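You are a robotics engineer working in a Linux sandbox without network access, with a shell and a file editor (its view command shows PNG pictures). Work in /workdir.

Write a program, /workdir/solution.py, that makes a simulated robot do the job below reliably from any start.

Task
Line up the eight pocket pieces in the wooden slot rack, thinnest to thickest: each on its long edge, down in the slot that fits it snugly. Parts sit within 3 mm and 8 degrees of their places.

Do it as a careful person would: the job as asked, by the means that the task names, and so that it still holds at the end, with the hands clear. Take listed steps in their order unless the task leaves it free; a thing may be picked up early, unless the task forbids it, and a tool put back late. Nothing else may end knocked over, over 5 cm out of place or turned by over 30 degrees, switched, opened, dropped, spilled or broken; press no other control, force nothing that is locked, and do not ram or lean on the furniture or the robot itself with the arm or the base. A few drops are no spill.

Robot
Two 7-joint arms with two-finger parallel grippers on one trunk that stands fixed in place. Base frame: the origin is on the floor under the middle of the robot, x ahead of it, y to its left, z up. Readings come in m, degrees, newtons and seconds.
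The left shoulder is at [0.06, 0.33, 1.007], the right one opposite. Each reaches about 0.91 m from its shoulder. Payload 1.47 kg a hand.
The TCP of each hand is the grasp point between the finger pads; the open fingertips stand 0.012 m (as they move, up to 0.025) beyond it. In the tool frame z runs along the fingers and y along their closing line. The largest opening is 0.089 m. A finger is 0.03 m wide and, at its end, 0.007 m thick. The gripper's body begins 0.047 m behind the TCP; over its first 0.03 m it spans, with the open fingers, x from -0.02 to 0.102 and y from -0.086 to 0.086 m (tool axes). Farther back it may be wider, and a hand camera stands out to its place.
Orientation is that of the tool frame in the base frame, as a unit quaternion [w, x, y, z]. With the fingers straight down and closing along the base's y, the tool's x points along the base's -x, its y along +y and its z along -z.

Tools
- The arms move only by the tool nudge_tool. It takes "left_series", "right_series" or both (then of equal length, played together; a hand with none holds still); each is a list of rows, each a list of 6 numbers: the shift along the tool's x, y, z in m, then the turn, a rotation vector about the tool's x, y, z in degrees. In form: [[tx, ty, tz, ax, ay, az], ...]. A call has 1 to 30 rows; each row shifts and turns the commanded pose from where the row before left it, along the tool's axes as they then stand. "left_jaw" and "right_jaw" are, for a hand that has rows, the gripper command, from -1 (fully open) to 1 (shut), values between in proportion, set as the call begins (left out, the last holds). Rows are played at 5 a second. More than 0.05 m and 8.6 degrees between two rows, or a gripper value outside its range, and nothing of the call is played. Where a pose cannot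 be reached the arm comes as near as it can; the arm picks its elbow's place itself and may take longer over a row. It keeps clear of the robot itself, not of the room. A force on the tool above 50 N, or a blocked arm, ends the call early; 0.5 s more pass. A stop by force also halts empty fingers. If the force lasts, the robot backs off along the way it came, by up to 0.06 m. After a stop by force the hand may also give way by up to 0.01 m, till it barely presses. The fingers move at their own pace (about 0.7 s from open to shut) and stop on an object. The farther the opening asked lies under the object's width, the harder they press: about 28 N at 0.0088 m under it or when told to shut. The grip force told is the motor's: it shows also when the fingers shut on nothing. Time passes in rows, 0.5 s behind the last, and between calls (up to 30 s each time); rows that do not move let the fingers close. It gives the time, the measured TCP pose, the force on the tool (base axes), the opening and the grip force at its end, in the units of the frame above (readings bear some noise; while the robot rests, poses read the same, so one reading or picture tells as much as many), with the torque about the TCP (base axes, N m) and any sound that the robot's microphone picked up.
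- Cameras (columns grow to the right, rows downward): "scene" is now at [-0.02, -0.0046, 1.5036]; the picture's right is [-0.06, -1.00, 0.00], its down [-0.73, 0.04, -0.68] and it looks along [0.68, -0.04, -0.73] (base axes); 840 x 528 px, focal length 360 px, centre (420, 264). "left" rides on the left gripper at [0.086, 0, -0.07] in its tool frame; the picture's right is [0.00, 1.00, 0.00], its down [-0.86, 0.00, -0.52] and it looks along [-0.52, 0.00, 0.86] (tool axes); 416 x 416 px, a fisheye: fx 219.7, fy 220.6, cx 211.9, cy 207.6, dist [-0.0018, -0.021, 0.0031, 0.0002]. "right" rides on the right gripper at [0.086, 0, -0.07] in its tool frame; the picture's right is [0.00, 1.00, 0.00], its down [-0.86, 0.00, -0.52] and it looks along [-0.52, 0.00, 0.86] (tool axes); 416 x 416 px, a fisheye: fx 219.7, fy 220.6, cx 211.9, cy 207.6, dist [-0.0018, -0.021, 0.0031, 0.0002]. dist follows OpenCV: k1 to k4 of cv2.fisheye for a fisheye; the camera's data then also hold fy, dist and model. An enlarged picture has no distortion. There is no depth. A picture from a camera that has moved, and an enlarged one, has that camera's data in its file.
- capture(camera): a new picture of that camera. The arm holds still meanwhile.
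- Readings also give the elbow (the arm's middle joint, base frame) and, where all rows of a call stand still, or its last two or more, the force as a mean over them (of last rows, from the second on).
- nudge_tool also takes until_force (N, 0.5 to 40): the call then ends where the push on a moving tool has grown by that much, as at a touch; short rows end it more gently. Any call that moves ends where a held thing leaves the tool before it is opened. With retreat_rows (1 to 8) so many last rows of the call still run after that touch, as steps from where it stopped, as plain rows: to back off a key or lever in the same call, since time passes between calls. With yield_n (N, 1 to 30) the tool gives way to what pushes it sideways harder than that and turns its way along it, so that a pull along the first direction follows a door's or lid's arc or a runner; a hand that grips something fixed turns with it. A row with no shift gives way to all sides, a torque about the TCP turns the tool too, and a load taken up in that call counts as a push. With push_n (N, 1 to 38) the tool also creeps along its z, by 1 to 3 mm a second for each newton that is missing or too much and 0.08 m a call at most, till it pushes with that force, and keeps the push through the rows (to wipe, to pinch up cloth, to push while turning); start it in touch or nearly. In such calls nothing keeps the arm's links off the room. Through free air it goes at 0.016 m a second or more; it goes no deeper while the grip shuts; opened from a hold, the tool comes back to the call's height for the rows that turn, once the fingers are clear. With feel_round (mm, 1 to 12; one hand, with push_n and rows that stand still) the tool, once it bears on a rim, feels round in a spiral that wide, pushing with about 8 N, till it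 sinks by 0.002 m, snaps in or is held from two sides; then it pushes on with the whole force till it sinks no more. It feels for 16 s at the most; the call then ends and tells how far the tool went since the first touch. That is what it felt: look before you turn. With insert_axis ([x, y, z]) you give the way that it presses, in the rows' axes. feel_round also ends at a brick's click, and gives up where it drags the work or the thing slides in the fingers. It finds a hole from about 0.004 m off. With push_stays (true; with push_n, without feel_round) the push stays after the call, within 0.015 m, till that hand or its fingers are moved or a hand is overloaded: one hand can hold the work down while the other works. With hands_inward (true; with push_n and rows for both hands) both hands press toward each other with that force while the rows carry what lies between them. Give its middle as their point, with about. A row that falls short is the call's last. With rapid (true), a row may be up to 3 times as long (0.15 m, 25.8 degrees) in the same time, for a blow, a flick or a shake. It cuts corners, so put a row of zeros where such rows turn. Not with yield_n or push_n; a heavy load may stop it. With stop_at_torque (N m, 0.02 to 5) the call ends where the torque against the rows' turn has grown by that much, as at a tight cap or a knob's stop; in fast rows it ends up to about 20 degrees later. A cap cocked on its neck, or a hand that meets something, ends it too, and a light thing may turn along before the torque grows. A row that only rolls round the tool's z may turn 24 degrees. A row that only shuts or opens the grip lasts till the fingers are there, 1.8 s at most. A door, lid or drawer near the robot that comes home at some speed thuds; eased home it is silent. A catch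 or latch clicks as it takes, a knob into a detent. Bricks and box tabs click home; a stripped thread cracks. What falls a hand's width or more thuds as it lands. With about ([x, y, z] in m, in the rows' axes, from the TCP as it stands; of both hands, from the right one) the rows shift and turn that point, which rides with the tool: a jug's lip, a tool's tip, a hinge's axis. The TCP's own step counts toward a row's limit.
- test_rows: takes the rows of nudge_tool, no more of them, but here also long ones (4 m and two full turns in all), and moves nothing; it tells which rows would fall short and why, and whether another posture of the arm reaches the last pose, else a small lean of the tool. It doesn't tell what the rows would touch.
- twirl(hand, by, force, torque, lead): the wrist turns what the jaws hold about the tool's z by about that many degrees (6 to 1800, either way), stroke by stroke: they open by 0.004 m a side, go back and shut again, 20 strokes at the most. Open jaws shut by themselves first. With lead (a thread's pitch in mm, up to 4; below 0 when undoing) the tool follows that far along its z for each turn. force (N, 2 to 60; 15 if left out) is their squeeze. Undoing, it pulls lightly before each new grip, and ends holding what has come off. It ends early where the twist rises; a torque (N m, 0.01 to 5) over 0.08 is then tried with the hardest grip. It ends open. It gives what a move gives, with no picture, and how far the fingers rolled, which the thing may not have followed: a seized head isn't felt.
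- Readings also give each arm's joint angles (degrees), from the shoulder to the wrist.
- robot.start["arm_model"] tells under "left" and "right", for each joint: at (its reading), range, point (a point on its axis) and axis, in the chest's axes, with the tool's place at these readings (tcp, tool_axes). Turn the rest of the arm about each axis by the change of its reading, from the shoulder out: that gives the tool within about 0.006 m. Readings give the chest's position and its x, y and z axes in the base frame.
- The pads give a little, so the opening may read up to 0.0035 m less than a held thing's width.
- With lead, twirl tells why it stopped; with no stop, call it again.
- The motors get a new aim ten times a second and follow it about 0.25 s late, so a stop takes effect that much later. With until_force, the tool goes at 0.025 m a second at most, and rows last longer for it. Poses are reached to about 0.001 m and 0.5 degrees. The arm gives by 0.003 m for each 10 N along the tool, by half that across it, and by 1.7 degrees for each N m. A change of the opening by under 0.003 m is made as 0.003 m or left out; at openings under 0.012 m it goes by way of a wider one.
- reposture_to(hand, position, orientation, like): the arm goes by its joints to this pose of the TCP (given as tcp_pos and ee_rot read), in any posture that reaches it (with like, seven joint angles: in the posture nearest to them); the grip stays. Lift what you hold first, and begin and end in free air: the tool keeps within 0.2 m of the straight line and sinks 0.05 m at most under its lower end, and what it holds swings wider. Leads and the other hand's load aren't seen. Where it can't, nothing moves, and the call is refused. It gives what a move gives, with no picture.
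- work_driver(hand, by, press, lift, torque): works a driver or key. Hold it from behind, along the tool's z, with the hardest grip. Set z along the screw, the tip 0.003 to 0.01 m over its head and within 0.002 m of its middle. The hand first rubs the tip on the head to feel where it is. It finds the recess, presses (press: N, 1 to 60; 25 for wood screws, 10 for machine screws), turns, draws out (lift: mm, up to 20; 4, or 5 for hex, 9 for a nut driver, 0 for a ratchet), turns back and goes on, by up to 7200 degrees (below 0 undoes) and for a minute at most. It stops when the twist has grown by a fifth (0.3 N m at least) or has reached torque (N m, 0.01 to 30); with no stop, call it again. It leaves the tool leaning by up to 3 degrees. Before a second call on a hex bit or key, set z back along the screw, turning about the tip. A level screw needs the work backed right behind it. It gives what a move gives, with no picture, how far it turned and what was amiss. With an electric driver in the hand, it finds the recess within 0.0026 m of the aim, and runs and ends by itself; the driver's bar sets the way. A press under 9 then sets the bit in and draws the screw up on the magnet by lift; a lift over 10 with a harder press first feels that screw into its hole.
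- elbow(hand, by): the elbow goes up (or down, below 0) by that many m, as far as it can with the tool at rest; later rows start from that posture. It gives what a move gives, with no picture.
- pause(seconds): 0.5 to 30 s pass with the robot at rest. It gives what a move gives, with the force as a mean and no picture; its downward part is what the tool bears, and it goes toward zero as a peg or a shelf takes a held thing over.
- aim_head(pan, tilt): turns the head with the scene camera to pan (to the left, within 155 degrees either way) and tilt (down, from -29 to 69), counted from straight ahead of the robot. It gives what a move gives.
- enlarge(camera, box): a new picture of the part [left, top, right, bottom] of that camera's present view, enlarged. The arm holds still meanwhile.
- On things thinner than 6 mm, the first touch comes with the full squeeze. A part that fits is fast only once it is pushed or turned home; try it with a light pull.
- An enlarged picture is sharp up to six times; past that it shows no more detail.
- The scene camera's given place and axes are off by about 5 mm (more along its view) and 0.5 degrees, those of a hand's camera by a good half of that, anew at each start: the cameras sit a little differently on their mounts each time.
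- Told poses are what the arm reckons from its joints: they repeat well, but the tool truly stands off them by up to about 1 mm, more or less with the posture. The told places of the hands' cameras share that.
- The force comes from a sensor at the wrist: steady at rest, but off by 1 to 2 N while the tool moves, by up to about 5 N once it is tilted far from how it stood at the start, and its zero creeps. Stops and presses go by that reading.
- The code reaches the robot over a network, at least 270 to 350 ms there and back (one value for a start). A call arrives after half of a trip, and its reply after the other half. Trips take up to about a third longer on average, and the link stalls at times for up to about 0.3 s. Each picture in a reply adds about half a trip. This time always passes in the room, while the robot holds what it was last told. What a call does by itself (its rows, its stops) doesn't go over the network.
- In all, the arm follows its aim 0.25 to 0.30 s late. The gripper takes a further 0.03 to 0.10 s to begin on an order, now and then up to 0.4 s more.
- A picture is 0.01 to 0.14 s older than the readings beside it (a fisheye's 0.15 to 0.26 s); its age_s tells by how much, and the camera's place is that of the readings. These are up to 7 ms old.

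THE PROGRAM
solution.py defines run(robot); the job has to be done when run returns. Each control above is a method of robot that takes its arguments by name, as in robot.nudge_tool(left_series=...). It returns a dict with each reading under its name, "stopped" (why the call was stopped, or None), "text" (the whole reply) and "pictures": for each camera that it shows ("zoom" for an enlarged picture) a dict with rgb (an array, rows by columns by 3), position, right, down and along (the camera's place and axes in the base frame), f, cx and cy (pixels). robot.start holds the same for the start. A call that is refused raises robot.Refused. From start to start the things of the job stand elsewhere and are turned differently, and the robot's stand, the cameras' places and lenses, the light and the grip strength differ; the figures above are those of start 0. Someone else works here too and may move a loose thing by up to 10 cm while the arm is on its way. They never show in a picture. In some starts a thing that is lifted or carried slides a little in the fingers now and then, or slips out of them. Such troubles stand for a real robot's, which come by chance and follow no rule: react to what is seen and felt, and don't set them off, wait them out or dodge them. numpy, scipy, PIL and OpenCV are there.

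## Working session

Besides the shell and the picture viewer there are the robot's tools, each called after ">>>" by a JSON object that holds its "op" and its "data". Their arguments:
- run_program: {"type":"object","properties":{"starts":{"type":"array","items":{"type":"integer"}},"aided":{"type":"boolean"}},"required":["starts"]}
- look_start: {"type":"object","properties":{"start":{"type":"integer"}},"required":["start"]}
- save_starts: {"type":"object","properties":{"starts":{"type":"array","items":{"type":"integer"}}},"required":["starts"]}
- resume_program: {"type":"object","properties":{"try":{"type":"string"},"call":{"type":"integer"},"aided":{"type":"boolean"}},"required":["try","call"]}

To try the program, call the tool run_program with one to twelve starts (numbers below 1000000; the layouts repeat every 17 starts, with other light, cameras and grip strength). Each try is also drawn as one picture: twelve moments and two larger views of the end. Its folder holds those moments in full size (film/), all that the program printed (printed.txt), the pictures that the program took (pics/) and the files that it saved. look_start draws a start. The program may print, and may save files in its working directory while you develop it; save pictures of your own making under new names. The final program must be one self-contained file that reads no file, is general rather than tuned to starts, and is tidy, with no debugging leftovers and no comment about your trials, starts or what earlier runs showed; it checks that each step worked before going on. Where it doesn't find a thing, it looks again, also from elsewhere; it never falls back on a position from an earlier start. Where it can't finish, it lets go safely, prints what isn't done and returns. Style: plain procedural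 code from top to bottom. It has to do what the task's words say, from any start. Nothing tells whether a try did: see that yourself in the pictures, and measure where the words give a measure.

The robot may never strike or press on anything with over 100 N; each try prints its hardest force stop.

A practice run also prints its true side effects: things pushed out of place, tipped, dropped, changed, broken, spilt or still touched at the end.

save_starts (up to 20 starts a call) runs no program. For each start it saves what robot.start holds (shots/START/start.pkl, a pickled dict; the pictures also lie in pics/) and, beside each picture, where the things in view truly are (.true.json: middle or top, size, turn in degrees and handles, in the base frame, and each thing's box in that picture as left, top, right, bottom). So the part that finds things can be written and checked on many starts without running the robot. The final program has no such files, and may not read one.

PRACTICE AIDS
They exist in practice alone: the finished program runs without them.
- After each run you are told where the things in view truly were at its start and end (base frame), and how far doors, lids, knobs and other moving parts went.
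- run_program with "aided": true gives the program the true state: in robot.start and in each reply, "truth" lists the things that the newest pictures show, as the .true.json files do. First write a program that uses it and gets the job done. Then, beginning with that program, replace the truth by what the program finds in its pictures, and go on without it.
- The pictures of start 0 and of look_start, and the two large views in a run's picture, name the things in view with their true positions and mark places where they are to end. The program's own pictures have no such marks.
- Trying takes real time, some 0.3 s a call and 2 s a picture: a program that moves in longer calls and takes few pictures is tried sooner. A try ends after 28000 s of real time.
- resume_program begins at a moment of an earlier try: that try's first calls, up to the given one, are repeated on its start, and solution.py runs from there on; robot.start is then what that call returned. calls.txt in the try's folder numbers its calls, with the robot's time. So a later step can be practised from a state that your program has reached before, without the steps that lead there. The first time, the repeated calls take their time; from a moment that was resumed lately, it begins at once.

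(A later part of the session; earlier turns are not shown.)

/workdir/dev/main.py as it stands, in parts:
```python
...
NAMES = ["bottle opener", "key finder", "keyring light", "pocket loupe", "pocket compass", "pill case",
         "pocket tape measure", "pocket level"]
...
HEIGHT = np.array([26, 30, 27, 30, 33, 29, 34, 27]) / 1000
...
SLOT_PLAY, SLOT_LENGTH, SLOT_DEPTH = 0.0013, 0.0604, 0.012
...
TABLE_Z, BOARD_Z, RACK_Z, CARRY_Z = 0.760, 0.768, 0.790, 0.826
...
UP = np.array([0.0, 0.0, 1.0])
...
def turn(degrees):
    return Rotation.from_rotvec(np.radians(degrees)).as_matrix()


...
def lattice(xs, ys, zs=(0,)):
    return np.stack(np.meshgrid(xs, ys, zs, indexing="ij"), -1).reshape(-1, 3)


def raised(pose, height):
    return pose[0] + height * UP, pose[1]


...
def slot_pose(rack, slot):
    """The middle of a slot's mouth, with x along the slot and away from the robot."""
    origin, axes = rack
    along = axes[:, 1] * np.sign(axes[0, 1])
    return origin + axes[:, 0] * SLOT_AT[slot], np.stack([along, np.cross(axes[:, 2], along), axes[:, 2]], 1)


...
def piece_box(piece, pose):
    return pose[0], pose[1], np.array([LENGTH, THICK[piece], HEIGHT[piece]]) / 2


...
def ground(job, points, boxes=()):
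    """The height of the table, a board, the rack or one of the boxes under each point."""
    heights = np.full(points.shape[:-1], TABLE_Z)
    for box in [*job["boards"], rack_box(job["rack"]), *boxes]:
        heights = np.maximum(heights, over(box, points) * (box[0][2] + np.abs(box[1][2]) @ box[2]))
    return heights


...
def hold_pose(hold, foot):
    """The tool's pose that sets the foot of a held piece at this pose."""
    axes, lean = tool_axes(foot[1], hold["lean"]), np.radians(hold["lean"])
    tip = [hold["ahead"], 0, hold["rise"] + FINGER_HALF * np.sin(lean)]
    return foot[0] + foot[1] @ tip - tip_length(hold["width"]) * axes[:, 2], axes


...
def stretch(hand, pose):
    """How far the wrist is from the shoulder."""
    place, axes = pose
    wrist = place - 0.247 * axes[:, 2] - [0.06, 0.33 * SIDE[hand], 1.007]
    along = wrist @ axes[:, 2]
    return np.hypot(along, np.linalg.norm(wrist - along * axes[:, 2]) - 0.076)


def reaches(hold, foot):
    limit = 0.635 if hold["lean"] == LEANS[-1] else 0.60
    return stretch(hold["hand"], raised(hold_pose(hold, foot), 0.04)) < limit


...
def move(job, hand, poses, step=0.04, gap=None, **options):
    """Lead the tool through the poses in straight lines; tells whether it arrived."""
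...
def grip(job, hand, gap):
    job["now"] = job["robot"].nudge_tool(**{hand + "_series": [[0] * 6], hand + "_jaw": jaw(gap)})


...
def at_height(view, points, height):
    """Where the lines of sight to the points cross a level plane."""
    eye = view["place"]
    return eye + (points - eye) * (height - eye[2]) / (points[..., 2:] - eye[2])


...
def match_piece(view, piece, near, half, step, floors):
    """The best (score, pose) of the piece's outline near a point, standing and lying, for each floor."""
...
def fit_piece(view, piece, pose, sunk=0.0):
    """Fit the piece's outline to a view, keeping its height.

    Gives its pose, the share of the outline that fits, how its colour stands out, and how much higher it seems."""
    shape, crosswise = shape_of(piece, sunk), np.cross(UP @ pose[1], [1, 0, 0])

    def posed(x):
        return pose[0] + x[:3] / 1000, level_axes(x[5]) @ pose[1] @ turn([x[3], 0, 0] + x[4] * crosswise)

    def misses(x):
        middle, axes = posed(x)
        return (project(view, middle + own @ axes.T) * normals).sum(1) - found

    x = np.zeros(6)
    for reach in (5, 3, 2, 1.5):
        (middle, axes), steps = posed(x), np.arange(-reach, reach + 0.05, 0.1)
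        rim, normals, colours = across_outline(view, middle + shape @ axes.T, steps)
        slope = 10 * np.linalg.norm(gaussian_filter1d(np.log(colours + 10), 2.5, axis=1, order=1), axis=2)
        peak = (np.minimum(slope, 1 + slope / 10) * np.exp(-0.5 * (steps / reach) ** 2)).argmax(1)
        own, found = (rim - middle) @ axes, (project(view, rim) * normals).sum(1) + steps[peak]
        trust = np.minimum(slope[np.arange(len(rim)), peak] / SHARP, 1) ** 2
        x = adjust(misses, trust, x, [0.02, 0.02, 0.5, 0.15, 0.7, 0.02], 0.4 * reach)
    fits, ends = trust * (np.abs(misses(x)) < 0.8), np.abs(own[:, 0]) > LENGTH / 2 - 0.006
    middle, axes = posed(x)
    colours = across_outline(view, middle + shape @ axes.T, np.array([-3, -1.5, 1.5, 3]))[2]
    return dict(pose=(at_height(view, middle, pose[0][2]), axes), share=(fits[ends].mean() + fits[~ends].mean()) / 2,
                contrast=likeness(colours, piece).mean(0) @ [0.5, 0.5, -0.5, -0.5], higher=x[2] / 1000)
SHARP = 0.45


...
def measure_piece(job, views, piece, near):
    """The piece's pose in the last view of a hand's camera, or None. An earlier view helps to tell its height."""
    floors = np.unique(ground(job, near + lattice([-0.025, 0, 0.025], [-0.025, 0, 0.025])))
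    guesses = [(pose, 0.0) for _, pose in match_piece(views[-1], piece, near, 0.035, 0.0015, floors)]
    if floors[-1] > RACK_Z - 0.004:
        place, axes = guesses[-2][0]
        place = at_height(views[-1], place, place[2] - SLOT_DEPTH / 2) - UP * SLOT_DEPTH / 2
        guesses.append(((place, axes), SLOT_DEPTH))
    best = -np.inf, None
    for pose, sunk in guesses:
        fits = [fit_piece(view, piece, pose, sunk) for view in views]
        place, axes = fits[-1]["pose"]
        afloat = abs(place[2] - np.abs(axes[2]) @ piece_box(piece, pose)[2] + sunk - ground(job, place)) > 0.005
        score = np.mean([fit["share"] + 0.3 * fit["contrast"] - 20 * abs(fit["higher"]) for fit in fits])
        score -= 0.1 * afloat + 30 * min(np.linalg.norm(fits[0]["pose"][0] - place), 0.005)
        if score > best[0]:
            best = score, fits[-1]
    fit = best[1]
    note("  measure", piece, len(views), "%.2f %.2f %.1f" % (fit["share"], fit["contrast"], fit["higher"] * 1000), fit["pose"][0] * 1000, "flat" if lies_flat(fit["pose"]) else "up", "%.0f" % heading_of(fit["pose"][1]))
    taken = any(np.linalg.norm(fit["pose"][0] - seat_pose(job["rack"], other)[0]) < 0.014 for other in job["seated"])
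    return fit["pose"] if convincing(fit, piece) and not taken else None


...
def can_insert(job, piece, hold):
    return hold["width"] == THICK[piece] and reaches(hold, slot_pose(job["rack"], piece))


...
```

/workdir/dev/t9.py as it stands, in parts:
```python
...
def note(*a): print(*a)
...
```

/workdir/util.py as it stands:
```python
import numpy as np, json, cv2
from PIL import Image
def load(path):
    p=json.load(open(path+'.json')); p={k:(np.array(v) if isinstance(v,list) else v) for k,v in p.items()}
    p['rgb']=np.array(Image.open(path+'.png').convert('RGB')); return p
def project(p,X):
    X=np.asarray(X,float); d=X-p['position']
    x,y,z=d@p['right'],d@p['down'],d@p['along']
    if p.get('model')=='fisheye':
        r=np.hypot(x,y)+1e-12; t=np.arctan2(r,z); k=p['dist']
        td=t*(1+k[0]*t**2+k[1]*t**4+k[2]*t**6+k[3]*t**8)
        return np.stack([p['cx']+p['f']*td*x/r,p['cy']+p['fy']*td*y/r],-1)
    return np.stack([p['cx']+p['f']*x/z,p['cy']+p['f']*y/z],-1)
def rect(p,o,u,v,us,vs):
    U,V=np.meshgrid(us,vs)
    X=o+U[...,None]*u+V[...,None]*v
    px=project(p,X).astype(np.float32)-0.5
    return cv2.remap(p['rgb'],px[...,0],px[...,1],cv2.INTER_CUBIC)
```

```bash
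cd /workdir && sed -n 760,1200p dev/main.py; cat dev/mk.sh dev/tail.py dev/show.sh
```

```text
             if cv2.pointPolygonTest(hull, spot[:2].tolist(), True) > 0.035]
    spots, boxes, options = np.array(spots), other_pieces(job, piece), []
    floors, flat = ground(job, spots, boxes), hold["rise"] < SLOT_DEPTH
    outline = lattice(np.linspace(-1, 1, 7), np.linspace(-1, 1, 7))
    for heading in range(-60, 61, 30):
        axes = level_axes(heading + 90 * (hold["width"] == LENGTH))
        room = [0.050, 0.030, 0] if flat else [0.034, 0.032, 0]
        uneven = sum(weight * (ground(job, spots[:, None] + outline * half @ axes.T, boxes) != floors[:, None]).any(1)
                     for weight, half in ((8, [0.034, 0.02, 0]), (2, room), (1, np.add(room, 0.01))))
        for spot, floor, cost in zip(spots, floors, uneven):
            if floor < RACK_Z - 0.01 and cost < 8:
                cost += np.linalg.norm(spot - job["aim"][hold["hand"]][0]) + abs(heading) / 300
                options.append((cost, (np.r_[spot[:2], floor], level_axes(heading)), axes))
    best = np.inf, None
    for cost, foot, axes in sorted(options, key=lambda option: option[0])[::3]:
        if cost < best[0] and reaches(hold, foot):
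            later = [face_hold(hand, piece, lean) for hand in SIDE for lean in (LEANS[:1] if flat else LEANS)]
            useful = any(reaches(then, (foot[0] + 0.02 * axes[:, 0], axes)) and (flat or can_insert(job, piece, then))
                         for then in later)
            best = min(best, (cost + 6 * (not useful), foot), key=lambda option: option[0])
    note("  spot", best[0], best[1] and best[1][0] * 1000, best[1] and heading_of(best[1][1]))
    return best[1]


# ---------------------------------------------------------------- handling a piece

def surroundings(place):
    return place + lattice([-0.06, 0.06], [-0.06, 0.06])


def locate(job, hand, piece):
    """Measure a loose piece from two sides and end above it; gives the hold and its foot, or None."""
    place = job["loose"][piece][0]
    axes = level_axes(np.degrees(np.arctan2(place[1] - 0.33 * SIDE[hand], place[0] - 0.06)))
    foot = place + axes @ [0, 0.045 * SIDE[hand], 0.075], axes
    hold = face_hold(hand, piece, 20)
    look = hold_pose(hold if reaches(hold, foot) else face_hold(hand, piece, 40), foot)
    views = []
    for _ in range(4):
        travel(job, hand, look, OPENING)
        views = views[-1:] + [hand_look(job, hand, surroundings(place))]
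        if np.linalg.norm(place - seat_pose(job["rack"], piece)[0]) < 0.03 and is_seated(views[-1], job["rack"], piece):
            job["seated"].append(piece)
            del job["loose"][piece]
            return None
        pose = measure_piece(job, views, piece, place)
        if pose is None:
            job["not_at"][piece].append(place)
            return None
        steady = len(views) > 1 and np.linalg.norm(pose[0] - place) < 0.012
        job["loose"][piece], place = pose, pose[0]
        choice = choose_hold(job, piece, pose, [hand])
        if choice is None or steady:
            note("  hold", piece, choice and ("%.2f" % choice[0], choice[1], "%.0f" % heading_of(choice[2][1])))
            return choice and choice[1:]
        look = raised(hold_pose(*choice[1:]), CARRY_Z - min(choice[2][0][2], BOARD_Z))
    return None


def pick(job, piece, hold, foot):
    """Take the piece and lift it to the carrying height. Tells whether it is held."""
    hand, flat, goal = hold["hand"], hold["rise"] < SLOT_DEPTH, hold_pose(hold, foot)
    above = raised(goal, max(0.04, CARRY_Z - foot[0][2]))
    if not move(job, hand, [above], gap=hold["width"] + SPARE) and not travel(job, hand, above):
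        return False
    down = move(job, hand, [raised(goal, -0.012 if flat else 0)], step=0.005, until_force=5)
    short = tool_pose(job, hand)[0][2] - goal[0][2]
    if flat and not down and short < THICK[piece] / 2:
        down = lift(job, hand, 0.001 + tip_length(hold["width"]) - tip_length(hold["width"] + SPARE))
    if down:
        grip(job, hand, 0)
    note("  pick", piece, down, "%.1f" % (short * 1000), job["now"][hand + "_finger_gap"], job["now"][hand + "_contact_force"])
    if down and not holding(job, hold):
        job["not_at"][piece].append(foot[0])
        grip(job, hand, hold["width"] + SPARE)
    move(job, hand, [(np.r_[job["aim"][hand][0][:2], above[0][2]], above[1])], step=0.02)
    return down and holding(job, hold)


def carry(job, hold, foot):
    """Take the held piece to the carrying height above a pose. Tells whether it got there, still held."""
    pose = hold_pose(hold, (np.r_[foot[0][:2], CARRY_Z], foot[1]))
    return travel(job, hold["hand"], pose, step=0.03) and holding(job, hold)


def hand_over(job, piece, hold):
    """Pass a lying piece, held by its ends, to the other hand, which takes it by its faces. Gives the hold then."""
    giver, taker = hold["hand"], OTHER[hold["hand"]]
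    middle = np.array([min(job["rack"][0][0], 0.66), 0, 0.875])
    given = level_axes(90 * SIDE[giver]) @ turn([0, 45, 0])
    taken = turn([45 * SIDE[giver], 0, 0])
    new_hold = face_hold(taker, piece, 0)
    foot = middle - taken[:, 2] * HEIGHT[piece] / 2
    give, take = hold_pose(hold, (middle - given[:, 2] * THICK[piece] / 2, given)), hold_pose(new_hold, (foot, taken))
    ready = take[0] - 0.05 * take[1][:, 2], take[1]
    if not (travel(job, giver, give, step=0.03) and travel(job, taker, ready, THICK[piece] + SPARE + 0.004)):
        return hold
    if holding(job, hold) and move(job, taker, [take], step=0.005, until_force=6):
        grip(job, taker, 0)
    note("  pass", job["now"][giver + "_finger_gap"], job["now"][taker + "_finger_gap"], job["now"][taker + "_contact_force"], job["now"]["stopped"])
    if not holding(job, new_hold):
        grip(job, taker, THICK[piece] + SPARE + 0.004)
        move(job, taker, [ready], step=0.02)
        return hold
    grip(job, giver, OPENING)
    move(job, giver, [(give[0] - 0.06 * give[1][:, 2], give[1])], step=0.02)
    return new_hold


def held_boxes(job, piece, hold, foot):
    """The boxes of the fingers and of the piece between them."""
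    place, axes = tool_pose(job, hold["hand"])
    return [(place - 0.03 * axes[:, 2], axes, np.array([0.018, THICK[piece] / 2 + 0.012, 0.055])),
            piece_box(piece, (np.r_[foot[0][:2], CARRY_Z + HEIGHT[piece] / 2], foot[1]))]


def aim_at_slot(job, piece, hold):
    """Measure the slot from just above it, following the rack if it has been moved. Tells whether it is known."""
    hand = hold["hand"]
    for _ in range(4):
        mouth, axes = slot_pose(job["rack"], piece)
        foot = mouth - (0.025 + 0.00035 * hold["lean"]) * axes[:, 0], axes
        if not (can_insert(job, piece, hold) and carry(job, hold, foot)):
            return False
        view = hand_look(job, hand, mouth + lattice([-0.06, 0.05], [-0.055, 0.055]) @ axes.T)
        rack, share = fit_rack(view, job["rack"], other_pieces(job, piece) + held_boxes(job, piece, hold, foot), [1, 1, 20])
        if share > 0.6:
            job["rack"] = rack
            return True
        lift(job, hand, 0.05)
        measure_rack(job, hand, held_boxes(job, piece, hold, foot)[:1])
    return False


def insert(job, piece, hold):
    """Lower the held piece to the bottom of its slot. Tells whether it went in."""
    hand, (mouth, axes) = hold["hand"], slot_pose(job["rack"], piece)
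    entry, bottom = (hold_pose(hold, (mouth + depth * axes[:, 2], axes)) for depth in (0.008, -SLOT_DEPTH))
    move(job, hand, [raised(entry, 0.024), entry], step=0.015)
    for _ in range(3):
        place, tool = tool_pose(job, hand)
        off = axes.T @ (place - entry[0] + 0.03 * (tool[:, 2] - entry[1][:, 2]))
        note("  mouth", off * 1000, turn_between(entry[1], tool))
        if abs(off[1]) < 0.0004 and np.linalg.norm(turn_between(entry[1], tool)) < 0.6:
            break
        job["aim"][hand] = place, tool
        move(job, hand, [entry])
    if not holding(job, hold):
        return False
    move(job, hand, [raised(bottom, -0.010)], step=0.003, until_force=6)
    note("  down", axes.T @ (tool_pose(job, hand)[0] - bottom[0]) * 1000, job["now"][hand + "_contact_force"])
    if holding(job, hold) and 0.007 < tool_pose(job, hand)[0][2] - bottom[0][2] < SLOT_DEPTH + 0.010:
        job["now"] = job["robot"].nudge_tool(**{hand + "_series": [[0] * 6]}, push_n=10, feel_round=4,
                                             insert_axis=(-bottom[1].T @ axes[:, 2]).tolist())
        job["aim"][hand] = tool_pose(job, hand)
        note("  FEEL", axes.T @ (tool_pose(job, hand)[0] - bottom[0]) * 1000, job["now"]["stopped"])
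    return holding(job, hold) and -0.007 < tool_pose(job, hand)[0][2] - bottom[0][2] < 0.0085


def let_go(job, hold):
    grip(job, hold["hand"], hold["width"] + 0.012)
    lift(job, hold["hand"], 0.06)


def set_down(job, piece, hold, foot):
    """Lower the held piece till it rests, at a free spot or else where it came from, and let go of it."""
    foot = free_spot(job, piece, hold) or foot
    if not carry(job, hold, foot) and not holding(job, hold):
        return
    move(job, hold["hand"], [raised(hold_pose(hold, foot), -0.015)], step=0.004, until_force=4)
    note("  set down", (tool_pose(job, hold["hand"])[0] - hold_pose(hold, foot)[0]) * 1000, job["now"][hold["hand"] + "_contact_force"])
    let_go(job, hold)


def place_piece(job, hand, piece):
    """Bring a loose piece into its slot, or else a step nearer to that. Tells whether it is seated."""
    found = locate(job, hand, piece)
    if found is None:
        return piece in job["seated"]
    hold, foot = found
    astray = over(rack_box(job["rack"]), foot[0], 0.01)
    if not pick(job, piece, hold, foot):
        job["failed"][piece].append((hand, hold["width"]))
        return False
    job["failed"][piece], job["not_at"][piece] = [], []
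    del job["loose"][piece]
    if can_hand_over(hold) and not astray:
        hold = hand_over(job, piece, hold)
        hand = hold["hand"]
        park(job, OTHER[hand])
    for _ in range(2):
        if not aim_at_slot(job, piece, hold):
            break
        if insert(job, piece, hold):
            let_go(job, hold)
            if is_seated(hand_look(job, hand, surroundings(seat_pose(job["rack"], piece)[0])), job["rack"], piece):
                job["seated"].append(piece)
            return piece in job["seated"]
        lift(job, hand, 0.02)
    if holding(job, hold):
        set_down(job, piece, hold, foot)
    return False


# ---------------------------------------------------------------- the job

def run(robot):
    job = dict(robot=robot, now=robot.start, seated=[], loose={}, scene_shift=np.zeros(3), tries=[0] * 8, rack_measured=False,
               failed=[[] for _ in NAMES], not_at=[[] for _ in NAMES], offset={hand: np.zeros(6) for hand in SIDE},
               lens={hand: as_view(robot.start["pictures"][hand]) for hand in SIDE})
    job["aim"] = {hand: tool_pose(job, hand) for hand in SIDE}
    robot.aim_head(pan=0, tilt=48)
    job["lens"]["scene"] = as_view(robot.capture(camera="scene")["pictures"]["scene"])
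    for _ in range(24):
        if not survey(job):
            continue
        if len(job["seated"]) == 8:
            break
        for hand in ("right", "left"):
            if not job["offset"][hand].any():
                calibrate_over_table(job, hand)
        if not job["rack_measured"] and not look_at_rack(job, "left"):
            continue
        piece, hand = next_piece(job, "left")
        if piece is None:
            break
        while piece is not None:
            note("PIECE", piece, hand, "t=%.0f" % job["now"]["clock"])
            park(job, OTHER[hand])
            job["tries"][piece] += 1
            if not place_piece(job, hand, piece):
                break
            piece, hand = next_piece(job, hand)
    for hand in SIDE:
        park(job, hand)
    missing = [name for piece, name in enumerate(NAMES) if piece not in job["seated"]]
    print("Not in its slot: " + ", ".join(missing) if missing else "All eight pieces stand in their slots.")
#!/bin/sh
cd /workdir && cat dev/main.py dev/tail.py $1 > solution.py && python -m py_compile solution.py

import pickle as _pk
np.set_printoptions(precision=2, suppress=True, linewidth=250)
_LOG, _TXT = [], open("notes.txt", "w")
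def note(*a):
    print(f"[{len(_LOG)}]", *a, file=_TXT, flush=True)
class _Proxy:
    def __init__(s, r): s.r, s.start, s.Refused = r, r.start, r.Refused
    def __getattr__(s, n):
        f = getattr(s.r, n)
        def call(**k):
            out = f(**k)
            _LOG.append(dict(call=n, args=k, out={a: b for a, b in out.items() if a not in ("pictures", "arm_model")}, pics=list(out.get("pictures", {}))))
            extra = [l for l in out["text"].split("\n") if not l.startswith(("left_", "right_", "chest", "head", "clock", "taken", "stopped in row")) and "allow a turn" not in l and "f, cx" not in l]
            if extra and n != "test_rows": note("   TEXT", n, extra)
            return out
        return call
_run = run
def run(robot):
    try: _run(_Proxy(robot))
    finally: _pk.dump(_LOG, open("log.pkl", "wb"))
#!/bin/sh
for r in "$@"; do echo == $r; grep -v "sight\|TEXT nudge_tool \['the\|  hold \|boards" /workdir/runs/$r/notes.txt | cut -c1-190; done
```

```bash
cd /workdir && cat dev/t11.py; sed -n 1,60p dev/data.py; ls runs | tail -30; cat runs/013_start5/notes.txt | cut -c1-200 | head -150
```

```text
exec(open("/workdir/dev/t9.py").read().split("if __name__")[0])
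import re
def offs(run):
    out={}
    for line in open(run+'/notes.txt'):
        m=re.search(r'calib (\w+) (?:\(array\()?\[(.*?)\]',line)
        if m: out[m.group(1)]=np.array([float(v) for v in m.group(2).replace(',',' ').split()])
    return out
def truejob(run):
    L=calls(run); job=newjob()
    t=[l for l in L if 'slot rack' in l['T']][-1]['T']['slot rack']; R=level_axes(t['yaw'])
    job['rack']=np.array(t['centre'])+[0,0,.015]+R[:,1]*.0075,R
    B={}
    for l in L:
        for t in l['out'].get('truth',[]):
            if 'board' in t['name']: B[t['centre'][1]>0]=(np.array(t['centre']),level_axes(t['yaw']+90),BOARD_HALF)
    job['boards']=list(B.values()); return job
if __name__=='__main__':
  SHARP=float(sys.argv[1]); jobs={}; rng=np.random.default_rng(0); N=[]; G=[]
  for e in dropped():
    job=jobs.get(e['run']) or jobs.setdefault(e['run'],truejob(e['run']))
    i=e['i']; t=e['T'][NAMES[i]]; v=as_view(load(e['file']),offs(e['run'])[e['hand']]); c=np.array(t['centre'])
    lines=[]; note=lambda *a:lines.append(a)
    pose=measure_piece(job,[v],i,c+[.008,-.008,0]); a=lines[0]; d=a[4]-c*1000
    if pose is None or np.linalg.norm(d)>3.5: print(e['run'][-2:],i,a[3],d,a[5],t['tilt'],t['foot_top_z'],'REJ'*(pose is None))
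    else: G.append([float(x) for x in a[3].split()])
    j=int(rng.choice([k for k in range(8) if np.linalg.norm(np.array(e['T'][NAMES[k]]['centre'])-c)>0.09]))
    lines=[]; pose=measure_piece(job,[v],j,c+[.008,-.008,0])
    if pose is not None: print('   FALSE',j,'for',i,lines[0][3])
  print(len(G),np.percentile(G,[0,10,50,90,100],axis=0).T)
import sys,pickle,glob,json,numpy as np
sys.path[:0]=['/workdir','/workdir/dev']
from util import load
NAMES = ["bottle opener", "key finder", "keyring light", "pocket loupe", "pocket compass","pill case", "pocket tape measure", "pocket level"]
def calls(run):
    """log entries, each with 'file' (picture) and T (newest truth known just after), T0 (before)"""
    L=pickle.load(open(run+'/log.pkl','rb'))
    files=[f[:-4] for f in sorted(glob.glob(run+'/pics/*.png')) if not f.split('/')[-1].startswith('000')]
    k=0;T={}
    for n,l in enumerate(L):
        l['n']=n+1
        if l['call'] in('capture','enlarge') and k<len(files): l['file']=files[k]; k+=1
        for t in l['out'].get('truth',[]): T={**T,t['name']:t}
        l['T']=T
    return L
def offsets(run):
    import re
    from scipy.spatial.transform import Rotation
    out={}
    for line in open(run+'/notes.txt'):
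        m=re.search(r'calib (\w+) \(array\(\[(.*?)\]',line)
        if m:
            x=np.array([float(v) for v in m.group(2).split(',')]); out[m.group(1)]=(x[:3]/1000,Rotation.from_rotvec(np.radians(x[3:])).as_matrix())
    return out
def kinds(run):
    """labelled hand pictures of the old aided runs"""
    L=calls(run); out=[]
    for k,l in enumerate(L):
        if l['call']=='enlarge' and l['args']['camera']!='scene':
            h=l['args']['camera']; p=L[k-1]; o=p['out']
            if p['call']!='nudge_tool': continue
            g=o[h+'_finger_gap']; T=L[min(k+1,len(L)-1)]['T']; tcp=np.array(o[h+'_tcp_pos'])
            near=min(range(8),key=lambda i:np.linalg.norm(np.array(T[NAMES[i]]['centre'])[:2]-tcp[:2]) if NAMES[i] in T else 9)
            if abs(g-0.06)<0.002: kind='pre'
            elif o[h+'_grip_force']>8: kind='held' if len(p['args'][h+'_series'])==1 else 'hover'
            else: kind='post'
            out.append(dict(run=run,kind=kind,hand=h,i=near,file=l['file'],T=T,n=k+1,gap=g))
    return out
def dropped():
    out=[]
    for r in sorted(glob.glob('/workdir/runs/009_*')):
        L=calls(r); P=[l for l in L if l['call']=='enlarge' and l['args']['camera']!='scene'][2:]
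        for l,i in zip(P,[1,3,4,7,0,2,5,6]):
            out.append(dict(run=r,kind='drop',hand=l['args']['camera'],i=i,file=l['file'],T=L[l['n']]['T'],n=l['n']))
    return out
def true_pose(t):
    from scipy.spatial.transform import Rotation as R
    return np.array(t['centre']), R.from_euler('z',t['yaw']+90,degrees=True).as_matrix()@R.from_euler('x',90*(abs(t['tilt']-90)<45),degrees=True).as_matrix()
006_start1
006_start12
007_start0
007_start13
007_start15
007_start2
007_start21
007_start23
007_start29
007_start3
007_start33
007_start5
007_start7
007_start8
008_start2
009_start34
009_start35
009_start36
009_start37
009_start38
009_start39
009_start42
009_start45
010_start34
011_start0
012_start0
012_start8
013_start21
013_start29
013_start5
[7] boards [(0.87, array([0.73, 0.39]), 0), (0.87, array([ 0.7 , -0.24]), 0)]
[7] find_rack 0.68 [724.  28.] 266
[7]   sight 0 2.23[775 437] 2.22[775 437] 2.07[ 658 -292]
[7]   sight 1 2.27[771 434] 1.95[777 434] 1.85[ 656 -289]
[7]   sight 2 2.44[ 747 -198] 2.42[ 747 -198] 1.69[685 439]
[7]   sight 3 1.98[682 342] 1.89[676 340] 1.73[684 434]
[7]   sight 4 2.45[680 433] 2.16[674 431] 1.91[ 657 -202]
[7]   sight 5 2.39[ 748 -292] 2.03[ 758 -293] 1.73[772 343]
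[7]   sight 6 2.61[ 656 -199] 2.60[ 656 -199] 1.70[678 430]
[7]   sight 7 2.35[773 343] 2.26[773 343] 1.82[781 345]
[7] SURVEY seated [] {0: ([658, -292, 781], 'up'), 1: ([771, 434, 783], 'up'), 2: ([747, -198, 782], 'up'), 3: ([682, 342, 783], 'up'), 4: ([680, 433, 784], 'up'), 5: ([748, -292, 782], 'up'), 6: ([65
[9] calib right [ 0.27 -0.28  1.16 -0.    0.01 -0.05] 0.02 [15.72 13.48  9.49  8.72  8.72 13.17 12.6  11.46  9.84  9.84]
[13] calib left [-0.31 -2.65 -4.89  0.01 -0.02 -0.02] 0.02 [13.34 14.2  13.39  8.48  8.48  9.39 11.02 10.1  11.27 11.27]
[15] find_rack 0.56 [704.  24.] 264
[15] fit_rack 0.78 [ 0.47  1.26 -0.5   0.34 -0.93] 34 48 178 208
[15] shift [-19.53  -2.74   0.  ] [-0.01 -0.93 -1.66]
[15] PIECE 7 left t=45
[17]   measure 7 1 0.89 0.39 [761.43 336.51 781.63] up 177 [0.89 0.66]
[19]   measure 7 2 0.88 0.78 [761.85 336.91 783.06] up 177 [0.88 0.49]
[19]   hold 7 -0.02 {'hand': 'left', 'lean': 30, 'width': np.float64(0.022), 'rise': 0.014, 'ahead': 0.0} -3
[22]   pick 7 True -0.3 0.0221 [0.4, -0.2, -0.1]
[25] fit_rack 0.98 [ 0.54  0.28  0.09 -0.13 -0.  ] 6 6 21 22
[26]   mouth [-1.04  0.5   0.52] [-0.1  -0.12 -0.11]
[27]   mouth [ 0.08 -0.59  0.2 ] [-0.1  -0.12 -0.11]
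[28]   mouth [-0.11  0.52 -0.36] [0.33 0.33 0.14]
[30]   down True [ 0.57 -0.59  1.63] [0.6, -0.5, 0.9]
[33]   seated? 7 1.00 0.77 [-0.1  -0.41 -0.13] [ 0.11 -0.04 -0.25]
[33] PIECE 4 left t=78
[35]   measure 4 1 0.94 0.31 [670.49 426.71 784.99] up 5 [0.94 0.33]
[37]   measure 4 2 0.96 0.61 [670.45 426.45 784.29] up 5 [0.96 0.39]
[37]   hold 4 -0.20 {'hand': 'left', 'lean': 20, 'width': np.float64(0.016), 'rise': 0.014, 'ahead': 0.0} 5
[40]   pick 4 True -0.2 0.016 [0.1, -0.4, 0.2]
[43] fit_rack 1.00 [-0.7  -0.25 -0.18  0.15  0.  ] 12 12 54 54
[44]   mouth [ 0.17 -0.32  0.3 ] [0.17 0.22 0.14]
[45]   down True [ 0.14 -0.05  4.76] [0.4, -0.8, 1.0]
[48]   seated? 4 0.96 0.68 [0.29 0.87 0.41] [ 3.25 -0.27 -0.85]
[48] PIECE 3 left t=108
[50]   measure 3 1 0.93 0.17 [671.34 335.53 781.26] up 11 [0.93 0.43]
[52]   measure 3 2 0.88 0.18 [671.64 336.06 783.05] up 11 [0.88 0.37]
[52]   hold 3 -0.18 {'hand': 'left', 'lean': 10, 'width': np.float64(0.014), 'rise': 0.014, 'ahead': 0.0} 11
[55]   pick 3 True 0.3 0.0141 [0.3, -0.2, 0.5]
[58] fit_rack 1.00 [-0.18  0.26 -0.07 -0.07  0.  ] 6 6 39 39
[59]   mouth [-0.04  0.15  0.51] [ 0.07  0.27 -0.09]
[60]   down True [-0.13 -0.06  0.78] [0.1, -0.4, 0.1]
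[63]   seated? 3 0.99 0.13 [1.9  0.43 2.64] [ 0.99  0.37 -0.66]
[63] PIECE 1 left t=134
[65]   measure 1 1 1.00 0.64 [760.72 427.47 783.53] up 175 [1.   0.36]
[67]   measure 1 2 1.00 0.96 [760.81 427.31 783.08] up 175 [1.   0.31]
[67]   hold 1 -0.30 {'hand': 'left', 'lean': 10, 'width': np.float64(0.01), 'rise': 0.014, 'ahead': 0.0} -5
[70]   pick 1 True -1.0 0.0101 [0.2, -0.8, 0.4]
[73] fit_rack 1.00 [ 0.13 -0.22 -0.43  0.06  0.  ] 12 12 61 61
[74]   mouth [ 0.37 -0.13 -0.03] [0.05 0.15 0.08]
[75]   down True [0.48 0.29 0.16] [0.3, -0.5, 0.9]
[78]   seated? 1 0.96 0.90 [0.6  0.53 2.51] [ 0.41  0.34 -0.15]
[78] PIECE 0 right t=163
[82]   measure 0 1 0.82 0.57 [ 639.54 -289.25  780.26] up 8 [0.82 0.37]
[84]   measure 0 2 0.88 0.72 [ 639.1  -288.83  778.53] up 8 [0.88 0.34]
[84]   hold 0 1.75 {'hand': 'right', 'lean': 0, 'width': np.float64(0.008), 'rise': 0.014, 'ahead': 0.0} 8
[87]   pick 0 True -0.0 0.008 [0.0, 0.1, 0.4]
[88]   spot 1.1890297887017636 [ 650. -270.  768.] -29.999999999999996
[90]   set down [ 0.6  -0.5  -1.97] [0.0, 0.4, 0.5]
[97] boards [(0.96, array([0.71, 0.38]), 0), (0.89, array([ 0.68, -0.25]), 0)]
[97] find_rack 0.71 [702.  26.] 266
[97]   seated? 7 0.86 0.90 [ 0.66 -3.14  0.75] [-6.28 -1.6  -2.82]
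[97]   seated? 4 0.71 0.39 [0.52 1.24 0.48] [ 2.54 -1.3   1.4 ]
[97]   seated? 3 0.83 0.20 [0.67 0.2  0.31] [-2.6  -0.88 -1.02]
[97]   seated? 1 0.75 0.36 [-1.01 -0.29  0.13] [-8.14 -0.03 -1.75]
[97]   sight 0 2.43[ 650 -274] 1.57[833 313] 1.56[833 315]
[97]   sight 2 2.76[ 727 -202] 2.75[ 727 -202] 1.04[ 866 -398]
[97]   sight 5 2.71[ 730 -294] 2.33[ 738 -296] 1.54[762 297]
[97]   sight 6 2.85[ 636 -203] 2.84[ 636 -201] 1.62[675   2]
[97] SURVEY seated [7, 4, 3, 1] {0: ([650, -274, 781], 'up'), 2: ([727, -202, 782], 'up'), 5: ([730, -294, 782], 'up'), 6: ([636, -203, 785], 'up')}
[97] PIECE 0 left t=199
[98]    TEXT nudge_tool ['left hand out of reach, approached as far as the arm can: row 24 (row 24: the arm is stretched; short by 0.024 m and 2.0 degrees)']
[98]    NOT ARRIVED left [-8.72 22.72  2.63] [ 0.43 -0.57 -1.86] None
[99]    TEXT nudge_tool ['left hand out of reach, approached as far as the arm can: row 2 (row 2: the arm is stretched; short by 0.024 m and 2.0 degrees)']
[99]    NOT ARRIVED left [-8.92 21.32  2.33] [ 0.44 -0.31 -1.97] None
[100]   measure 0 1 0.84 0.54 [ 649.44 -270.53  780.33] up 150 [0.84 0.3 ]
[102]   measure 0 2 0.91 0.95 [ 649.53 -270.59  780.44] up 150 [0.91 0.36]
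[102]   hold 0 0.82 {'hand': 'left', 'lean': 40, 'width': np.float64(0.008), 'rise': 0.014, 'ahead': 0.0} -30
[105]   pick 0 True 0.8 0.008 [0.4, -0.8, 0.3]
[108] fit_rack 1.00 [-0.73 -0.12 -0.02 -0.26  0.  ] 3 3 8 8
[109]   mouth [-0.25  0.34 -0.43] [-0.02 -0.04  0.15]
[110]   down True [ 0.89  0.49 -0.22] [-0.1, -0.9, 0.9]
[113]   seated? 0 1.00 0.91 [ 1.03 -0.09 -0.26] [-3.31  0.01 -0.07]
[113] PIECE 2 right t=245
[117]   measure 2 1 0.85 0.69 [ 729.32 -198.15  780.54] up 172 [0.85 0.39]
[119]   measure 2 2 0.89 0.88 [ 729.23 -197.76  778.67] up 172 [0.89 0.36]
[119]   hold 2 0.24 {'hand': 'right', 'lean': 40, 'width': np.float64(0.012), 'rise': 0.014, 'ahead': 0.0} -8
[122]   pick 2 True -0.0 0.012 [-0.1, 0.1, 0.2]
[123]    NOT ARRIVED right [ 0.14 -0.8  -0.17] [-0.09 -0.15  0.03] stopped in row 4 (right hand): the held thing left the tool; the commanded pose is now the measured one
[128] boards [(0.96, array([0.71, 0.38]), 0), (0.89, array([ 0.68, -0.25]), 0)]
[128] find_rack 0.74 [702.  26.] 266
[128]   seated? 7 0.77 0.91 [ 0.68 -3.06  0.76] [-5.6  -1.65 -2.55]
[128]   seated? 4 0.70 0.39 [0.55 1.29 0.48] [ 2.48 -1.32  1.33]
[128]   seated? 3 0.87 0.21 [0.75 0.38 0.27] [-1.85 -0.91 -0.97]
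[128]   seated? 1 0.76 0.36 [-1.03 -0.26  0.13] [-8.27 -0.06 -1.73]
[128]   seated? 0 0.76 0.24 [-0.47 -0.22  0.22] [-6.44 -0.33 -1.7 ]
[128]   sight 2 2.73[ 727 -202] 2.55[ 719 -200] 2.32[ 743 -204]
[128]   sight 5 2.70[ 730 -294] 2.33[ 738 -296] 1.54[762 297]
[128]   sight 6 2.84[ 636 -203] 2.83[ 636 -201] 1.63[675   2]
[128] SURVEY seated [7, 4, 3, 1, 0] {2: ([727, -202, 782], 'up'), 5: ([730, -294, 782], 'up'), 6: ([636, -203, 785], 'up')}
[128] PIECE 2 right t=275
[130]   measure 2 1 0.84 0.69 [ 728.93 -198.25  780.55] up 172 [0.84 0.44]
[131]    NOT ARRIVED right [ 1.   -4.03  2.33] [-0.16  0.21  0.24] None
[133]   measure 2 2 0.89 0.89 [ 728.87 -198.11  780.43] up 172 [0.89 0.4 ]
[133]   hold 2 1.44 {'hand': 'right', 'lean': 40, 'width': np.float64(0.012), 'rise': 0.014, 'ahead': 0.0} -8
[136]   pick 2 True -0.7 0.012 [-0.3, 0.4, 0.3]
[139] fit_rack 1.00 [ 1.13 -0.79 -0.04  0.34  0.  ] 3 3 12 12
[140]   mouth [ 0.08  0.4  -0.26] [ 0.11  0.33 -0.18]
[141]   down True [ 0.81  1.16 -1.26] [-1.5, -0.7, 4.7]
[143]    NOT ARRIVED right [-0.5 -0.7 -4.2] [-0.04 -0.    0.11] None
[144]   seated? 2 0.99 0.87 [ 1.69  0.81 -0.58] [-1.95 -0.07  0.07]
[144] PIECE 5 right t=317
[146]   measure 5 1 0.88 0.45 [ 729.97 -288.05  779.57] up 172 [0.88 0.42]
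[148]   measure 5 2 0.85 0.71 [ 729.68 -287.99  779.76] up 171 [0.85 0.5 ]
[148]   hold 5 -0.04 {'hand': 'right', 'lean': 20, 'width': np.float64(0.018), 'rise': 0.014, 'ahead': 0.0} -9
[151]   pick 5 True 0.3 0.0181 [-0.2, 0.3, 0.3]
[154] fit_rack 0.86 [-0.06  0.9  -0.09 -0.    0.  ] 6 7 24 28
[155]   mouth [-0.67 -0.81 -0.58] [-0.4   0.36 -0.  ]
[156]   mouth [ 0.08  0.52 -0.45] [ 0.03 -0.13  0.07]
[157]   mouth [ 0.37 -0.28  0.33] [ 0.21 -0.13 -0.25]
[158]   down True [-0.06 -0.1  -0.34] [0.0, 0.3, 0.6]
[161]   seated? 5 1.00 0.61 [ 0.7   1.14 -0.27] [ 1.54 -0.13 -0.22]
[161] PIECE 6 right t=348
[163]   measure 6 1 0.98 0.40 [ 639.29 -199.21  784.66] up 3 [0.98 0.44]
[165]   measure 6 2 0.95 0.48 [ 639.21 -199.03  784.26] up 3 [0.95 0.44]
[165]   hold 6 -0.08 {'hand': 'right', 'lean': 10, 'width': np.float64(0.02), 'rise': 0.014, 'ahead': 0.0} 3
[168]   pick 6 True 0.3 0.0199 [-0.2, 0.8, 0.9]
[171] fit_rack 0.88 [-0.03  0.08 -0.08 -0.01  0.  ] 3 4 23 23
[172]   mouth [ 0.11  0.29 -0.03] [0.15 0.03 0.04]
[173]   down True [ 0.67 -0.21  0.26] [-0.1, 0.2, 0.7]
[176]   seated? 6 0.84 0.43 [ 0.16  1.04 -1.34] [ 0.76 -0.5  -0.26]
[181] boards [(0.96, array([0.71, 0.38]), 0), (0.94, array([ 0.68, -0.25]), 0)]
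[181] find_rack 0.95 [702.  26.] 266
[181]   seated? 7 0.84 0.91 [ 0.74 -3.08  0.73] [-5.7  -1.61 -2.43]
[181]   seated? 4 0.69 0.39 [0.61 1.48 0.38] [ 3.85 -1.2   1.1 ]
[181]   seated? 3 0.97 0.18 [ 0.5  -0.47  0.4 ] [-5.61 -0.77 -1.43]
[181]   seated? 1 0.77 0.31 [-0.94 -0.28  0.14] [-8.52 -0.03 -1.74]
[181]   seated? 0 0.75 0.22 [-0.51 -0.18  0.22] [-6.16 -0.35 -1.69]
[181]   seated? 2 0.99 0.50 [ 0.7  -0.23  0.28] [-4.96 -0.7  -1.34]
[181]   seated? 5 0.86 0.92 [0.9  0.34 0.19] [ 1.71 -0.9  -0.79]
[181]   seated? 6 0.84 0.81 [-0.87 -0.97  1.08] [-0.02 -0.81 -0.54]
[181] SURVEY seated [7, 4, 3, 1, 0, 2, 5, 6] {}
```

```bash
cd /workdir && python - <<'E'
import re
s=open('dev/main.py').read()
s=s.replace('''    floors = np.unique(ground(job, near + lattice([-0.025, 0, 0.025], [-0.025, 0, 0.025])))
    guesses = [(pose, 0.0) for _, pose in match_piece(views[-1], piece, near, 0.035, 0.0015, floors)]
    if floors[-1] > RACK_Z - 0.004:
        place, axes = guesses[-2][0]
        place = at_height(views[-1], place, place[2] - SLOT_DEPTH / 2) - UP * SLOT_DEPTH / 2
        guesses.append(((place, axes), SLOT_DEPTH))
    best = -np.inf, None
''','''    floors = np.unique(ground(job, near + lattice([-0.025, 0, 0.025], [-0.025, 0, 0.025])))
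    guesses = [(pose, 0.0) for _, pose in match_piece(views[-1], piece, near, 0.035, 0.0015, floors)]
    for slot in set(range(piece, len(NAMES))) - set(job["seated"]):
        pose = raised(slot_pose(job["rack"], slot), HEIGHT[piece] / 2 - SLOT_DEPTH)
        if np.linalg.norm(pose[0] - near) < 0.03:
            guesses.append((pose, SLOT_DEPTH))
    best = -np.inf, None
''')
s=s.replace('''        afloat = abs(place[2] - np.abs(axes[2]) @ piece_box(piece, pose)[2] + sunk - ground(job, place)) > 0.005
''','''        afloat = abs(place[2] - np.abs(axes[2]) @ piece_box(piece, pose)[2] + sunk - ground(job, place)) > 0.005
''')
s=s.replace('''            useful = any(reaches(then, (foot[0] + 0.02 * axes[:, 0], axes)) and (flat or can_insert(job, piece, then))
                         for then in later)
            best = min(best, (cost + 6 * (not useful), foot), key=lambda option: option[0])
''','''            farther = foot[0] + 0.02 * axes[:, 0], axes
            strains = [12 * max(0, stretch(then["hand"], hold_pose(then, farther)) - 0.5) + then["lean"] / 100
                       for then in later if reaches(then, farther) and (flat or can_insert(job, piece, then))]
            best = min(best, (cost + min(strains, default=6), foot), key=lambda option: option[0])
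''')
s=s.replace("SHARP = 0.45\n","").replace("/ SHARP, 1)","/ 0.45, 1)")
open('dev/main.py','w').write(s)
E
cd dev && python t11.py 0.45
```

```text
34 6 1.00 0.94 -2.9 [ 2.45 -0.32  3.  ] flat 91 [0.79, 0.811] 
   FALSE 0 for 1 0.86 0.94 1.0
36 0 0.95 0.82 0.3 [-0.67 -0.27 -4.  ] flat 108 [0.759, 0.777] 
36 2 0.94 0.91 -1.5 [-0.17  0.45 -6.  ] flat 56 [0.759, 0.785] 
37 7 0.90 0.73 2.5 [ 0.07  0.71 -4.5 ] up 170 [0.759, 0.796] 
   FALSE 0 for 1 0.62 0.39 1.1
38 4 0.82 0.21 -0.5 [-1.15  0.73 -7.  ] flat 90 [0.76, 0.79] 
   FALSE 0 for 4 0.57 0.41 0.8
   FALSE 3 for 7 0.82 -0.00 0.8
   FALSE 1 for 0 0.76 0.60 -2.4
38 5 0.86 0.82 -0.7 [0.66 1.78 5.5 ] up 90 [0.79, 0.808] 
   FALSE 3 for 6 0.88 0.01 -1.6
   FALSE 0 for 4 0.63 0.26 -1.3
   FALSE 1 for 0 0.70 0.54 -0.2
42 0 0.80 0.62 0.4 [-4.46 -1.32 -5.  ] flat 105 [0.759, 0.778] 
42 5 0.79 0.56 0.9 [-4.57  0.87  8.5 ] up 113 [0.759, 0.789] 
45 3 0.92 0.13 -1.2 [ 1.48 -1.28  5.  ] up 25 [0.774, 0.826] 
45 7 0.95 0.84 -2.7 [2.32 1.42 2.5 ] up 90 [0.79, 0.812] 
45 2 0.98 0.79 -2.9 [-0.25  3.66 -6.  ] flat 109 [0.759, 0.786] 
53 [[ 0.72  0.86  0.99  1.    1.  ]
 [ 0.15  0.49  0.83  1.    1.  ]
 [-4.7  -2.2  -1.2   0.86  2.3 ]]
```

```bash
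cd /workdir && cat > dev/inject.py <<'E'

_aim_at_slot, _done, _rng = aim_at_slot, set(), None
DROP = (7, 1, 0, 6)
def aim_at_slot(job, piece, hold):
    global _rng
    if _rng is None:
        _rng = np.random.default_rng(int(job["robot"].start["pictures"]["scene"]["rgb"].sum()) % 100000)
    if piece in DROP and piece not in _done:
        _done.add(piece)
        hand = hold["hand"]; place, axes = job["aim"][hand]
        goal = hold_pose(hold, (np.r_[slot_pose(job["rack"], piece)[0][:2], CARRY_Z], slot_pose(job["rack"], piece)[1]))
        f = _rng.uniform(0.0, 0.8)
        move(job, hand, [(place + f * (goal[0] - place), axes @ turn([_rng.choice([-15, 15]), 0, 0]))])
        grip(job, hand, 0.05)
        note("INJECTED DROP", piece, f)
        return False
    return _aim_at_slot(job, piece, hold)
E
dev/mk.sh dev/inject.py && echo ok
```

```text
ok
```

>>> {"op": "run_program", "data": {"starts": [0]}}

```text
start 0: the program ran to its end; ended at 618 s after 278 calls; force stops 0; side effects: lineup tape on the floor; picture: runs/014_start0/film.png
truly, at the start (base frame, m): slot rack middle [0.663, 0.053, 0.778], turned -81.0 degrees; bottle opener middle [0.646, -0.308, 0.781], turned -83.0 degrees; key finder middle [0.749, 0.365, 0.783], turned -94.0 degrees; keyring light middle [0.738, -0.221, 0.781], turned 81.0 degrees; pocket loupe middle [0.661, 0.272, 0.783], turned -78.0 degrees; pocket compass middle [0.659, 0.362, 0.784], turned 96.0 degrees; pill case middle [0.736, -0.311, 0.782], turned -100.0 degrees; pocket tape measure middle [0.648, -0.218, 0.785], turned -88.0 degrees; pocket level middle [0.751, 0.275, 0.781], turned -92.0 degrees; line-up parts board middle [0.705, 0.319, 0.764], turned -88.0 degrees
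truly, at the end (base frame, m): slot rack middle [0.664, 0.053, 0.778], turned -81.0 degrees; bottle opener middle [0.651, 0.192, 0.796], turned -82.0 degrees; key finder middle [0.655, 0.159, 0.798], turned -81.0 degrees; keyring light middle [0.662, 0.125, 0.796], turned 99.0 degrees; pocket loupe middle [0.666, 0.088, 0.797], turned -82.0 degrees; pocket compass middle [0.672, 0.049, 0.797], turned 99.0 degrees; pill case middle [0.677, 0.009, 0.795], turned -81.0 degrees; pocket tape measure middle [0.007, -0.681, 0.017], turned 108.0 degrees; pocket level middle [0.692, -0.077, 0.792], turned -82.0 degrees
truly, parts that move: carabiner gate turns from 0 (shut) to 32 (open) degrees: -0 at the start, -0 to -0 on the way, -0 at the end; lifting lever turns from 0 (shut) to 38 (open) degrees: -0 at the start, -0 to -0 on the way, -0 at the end; tare key slides from 0 (shut) to 2 (open) mm: -0 at the start, -0 to -0 on the way, -0 at the end; scale power key slides from 0 (shut) to 2 (open) mm: -0 at the start, -0 to -0 on the way, -0 at the end; fob light button slides from 0 (shut) to 2 (open) mm: -0 at the start, -0 to -0 on the way, -0 at the end
Not in its slot: pocket tape measure
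```

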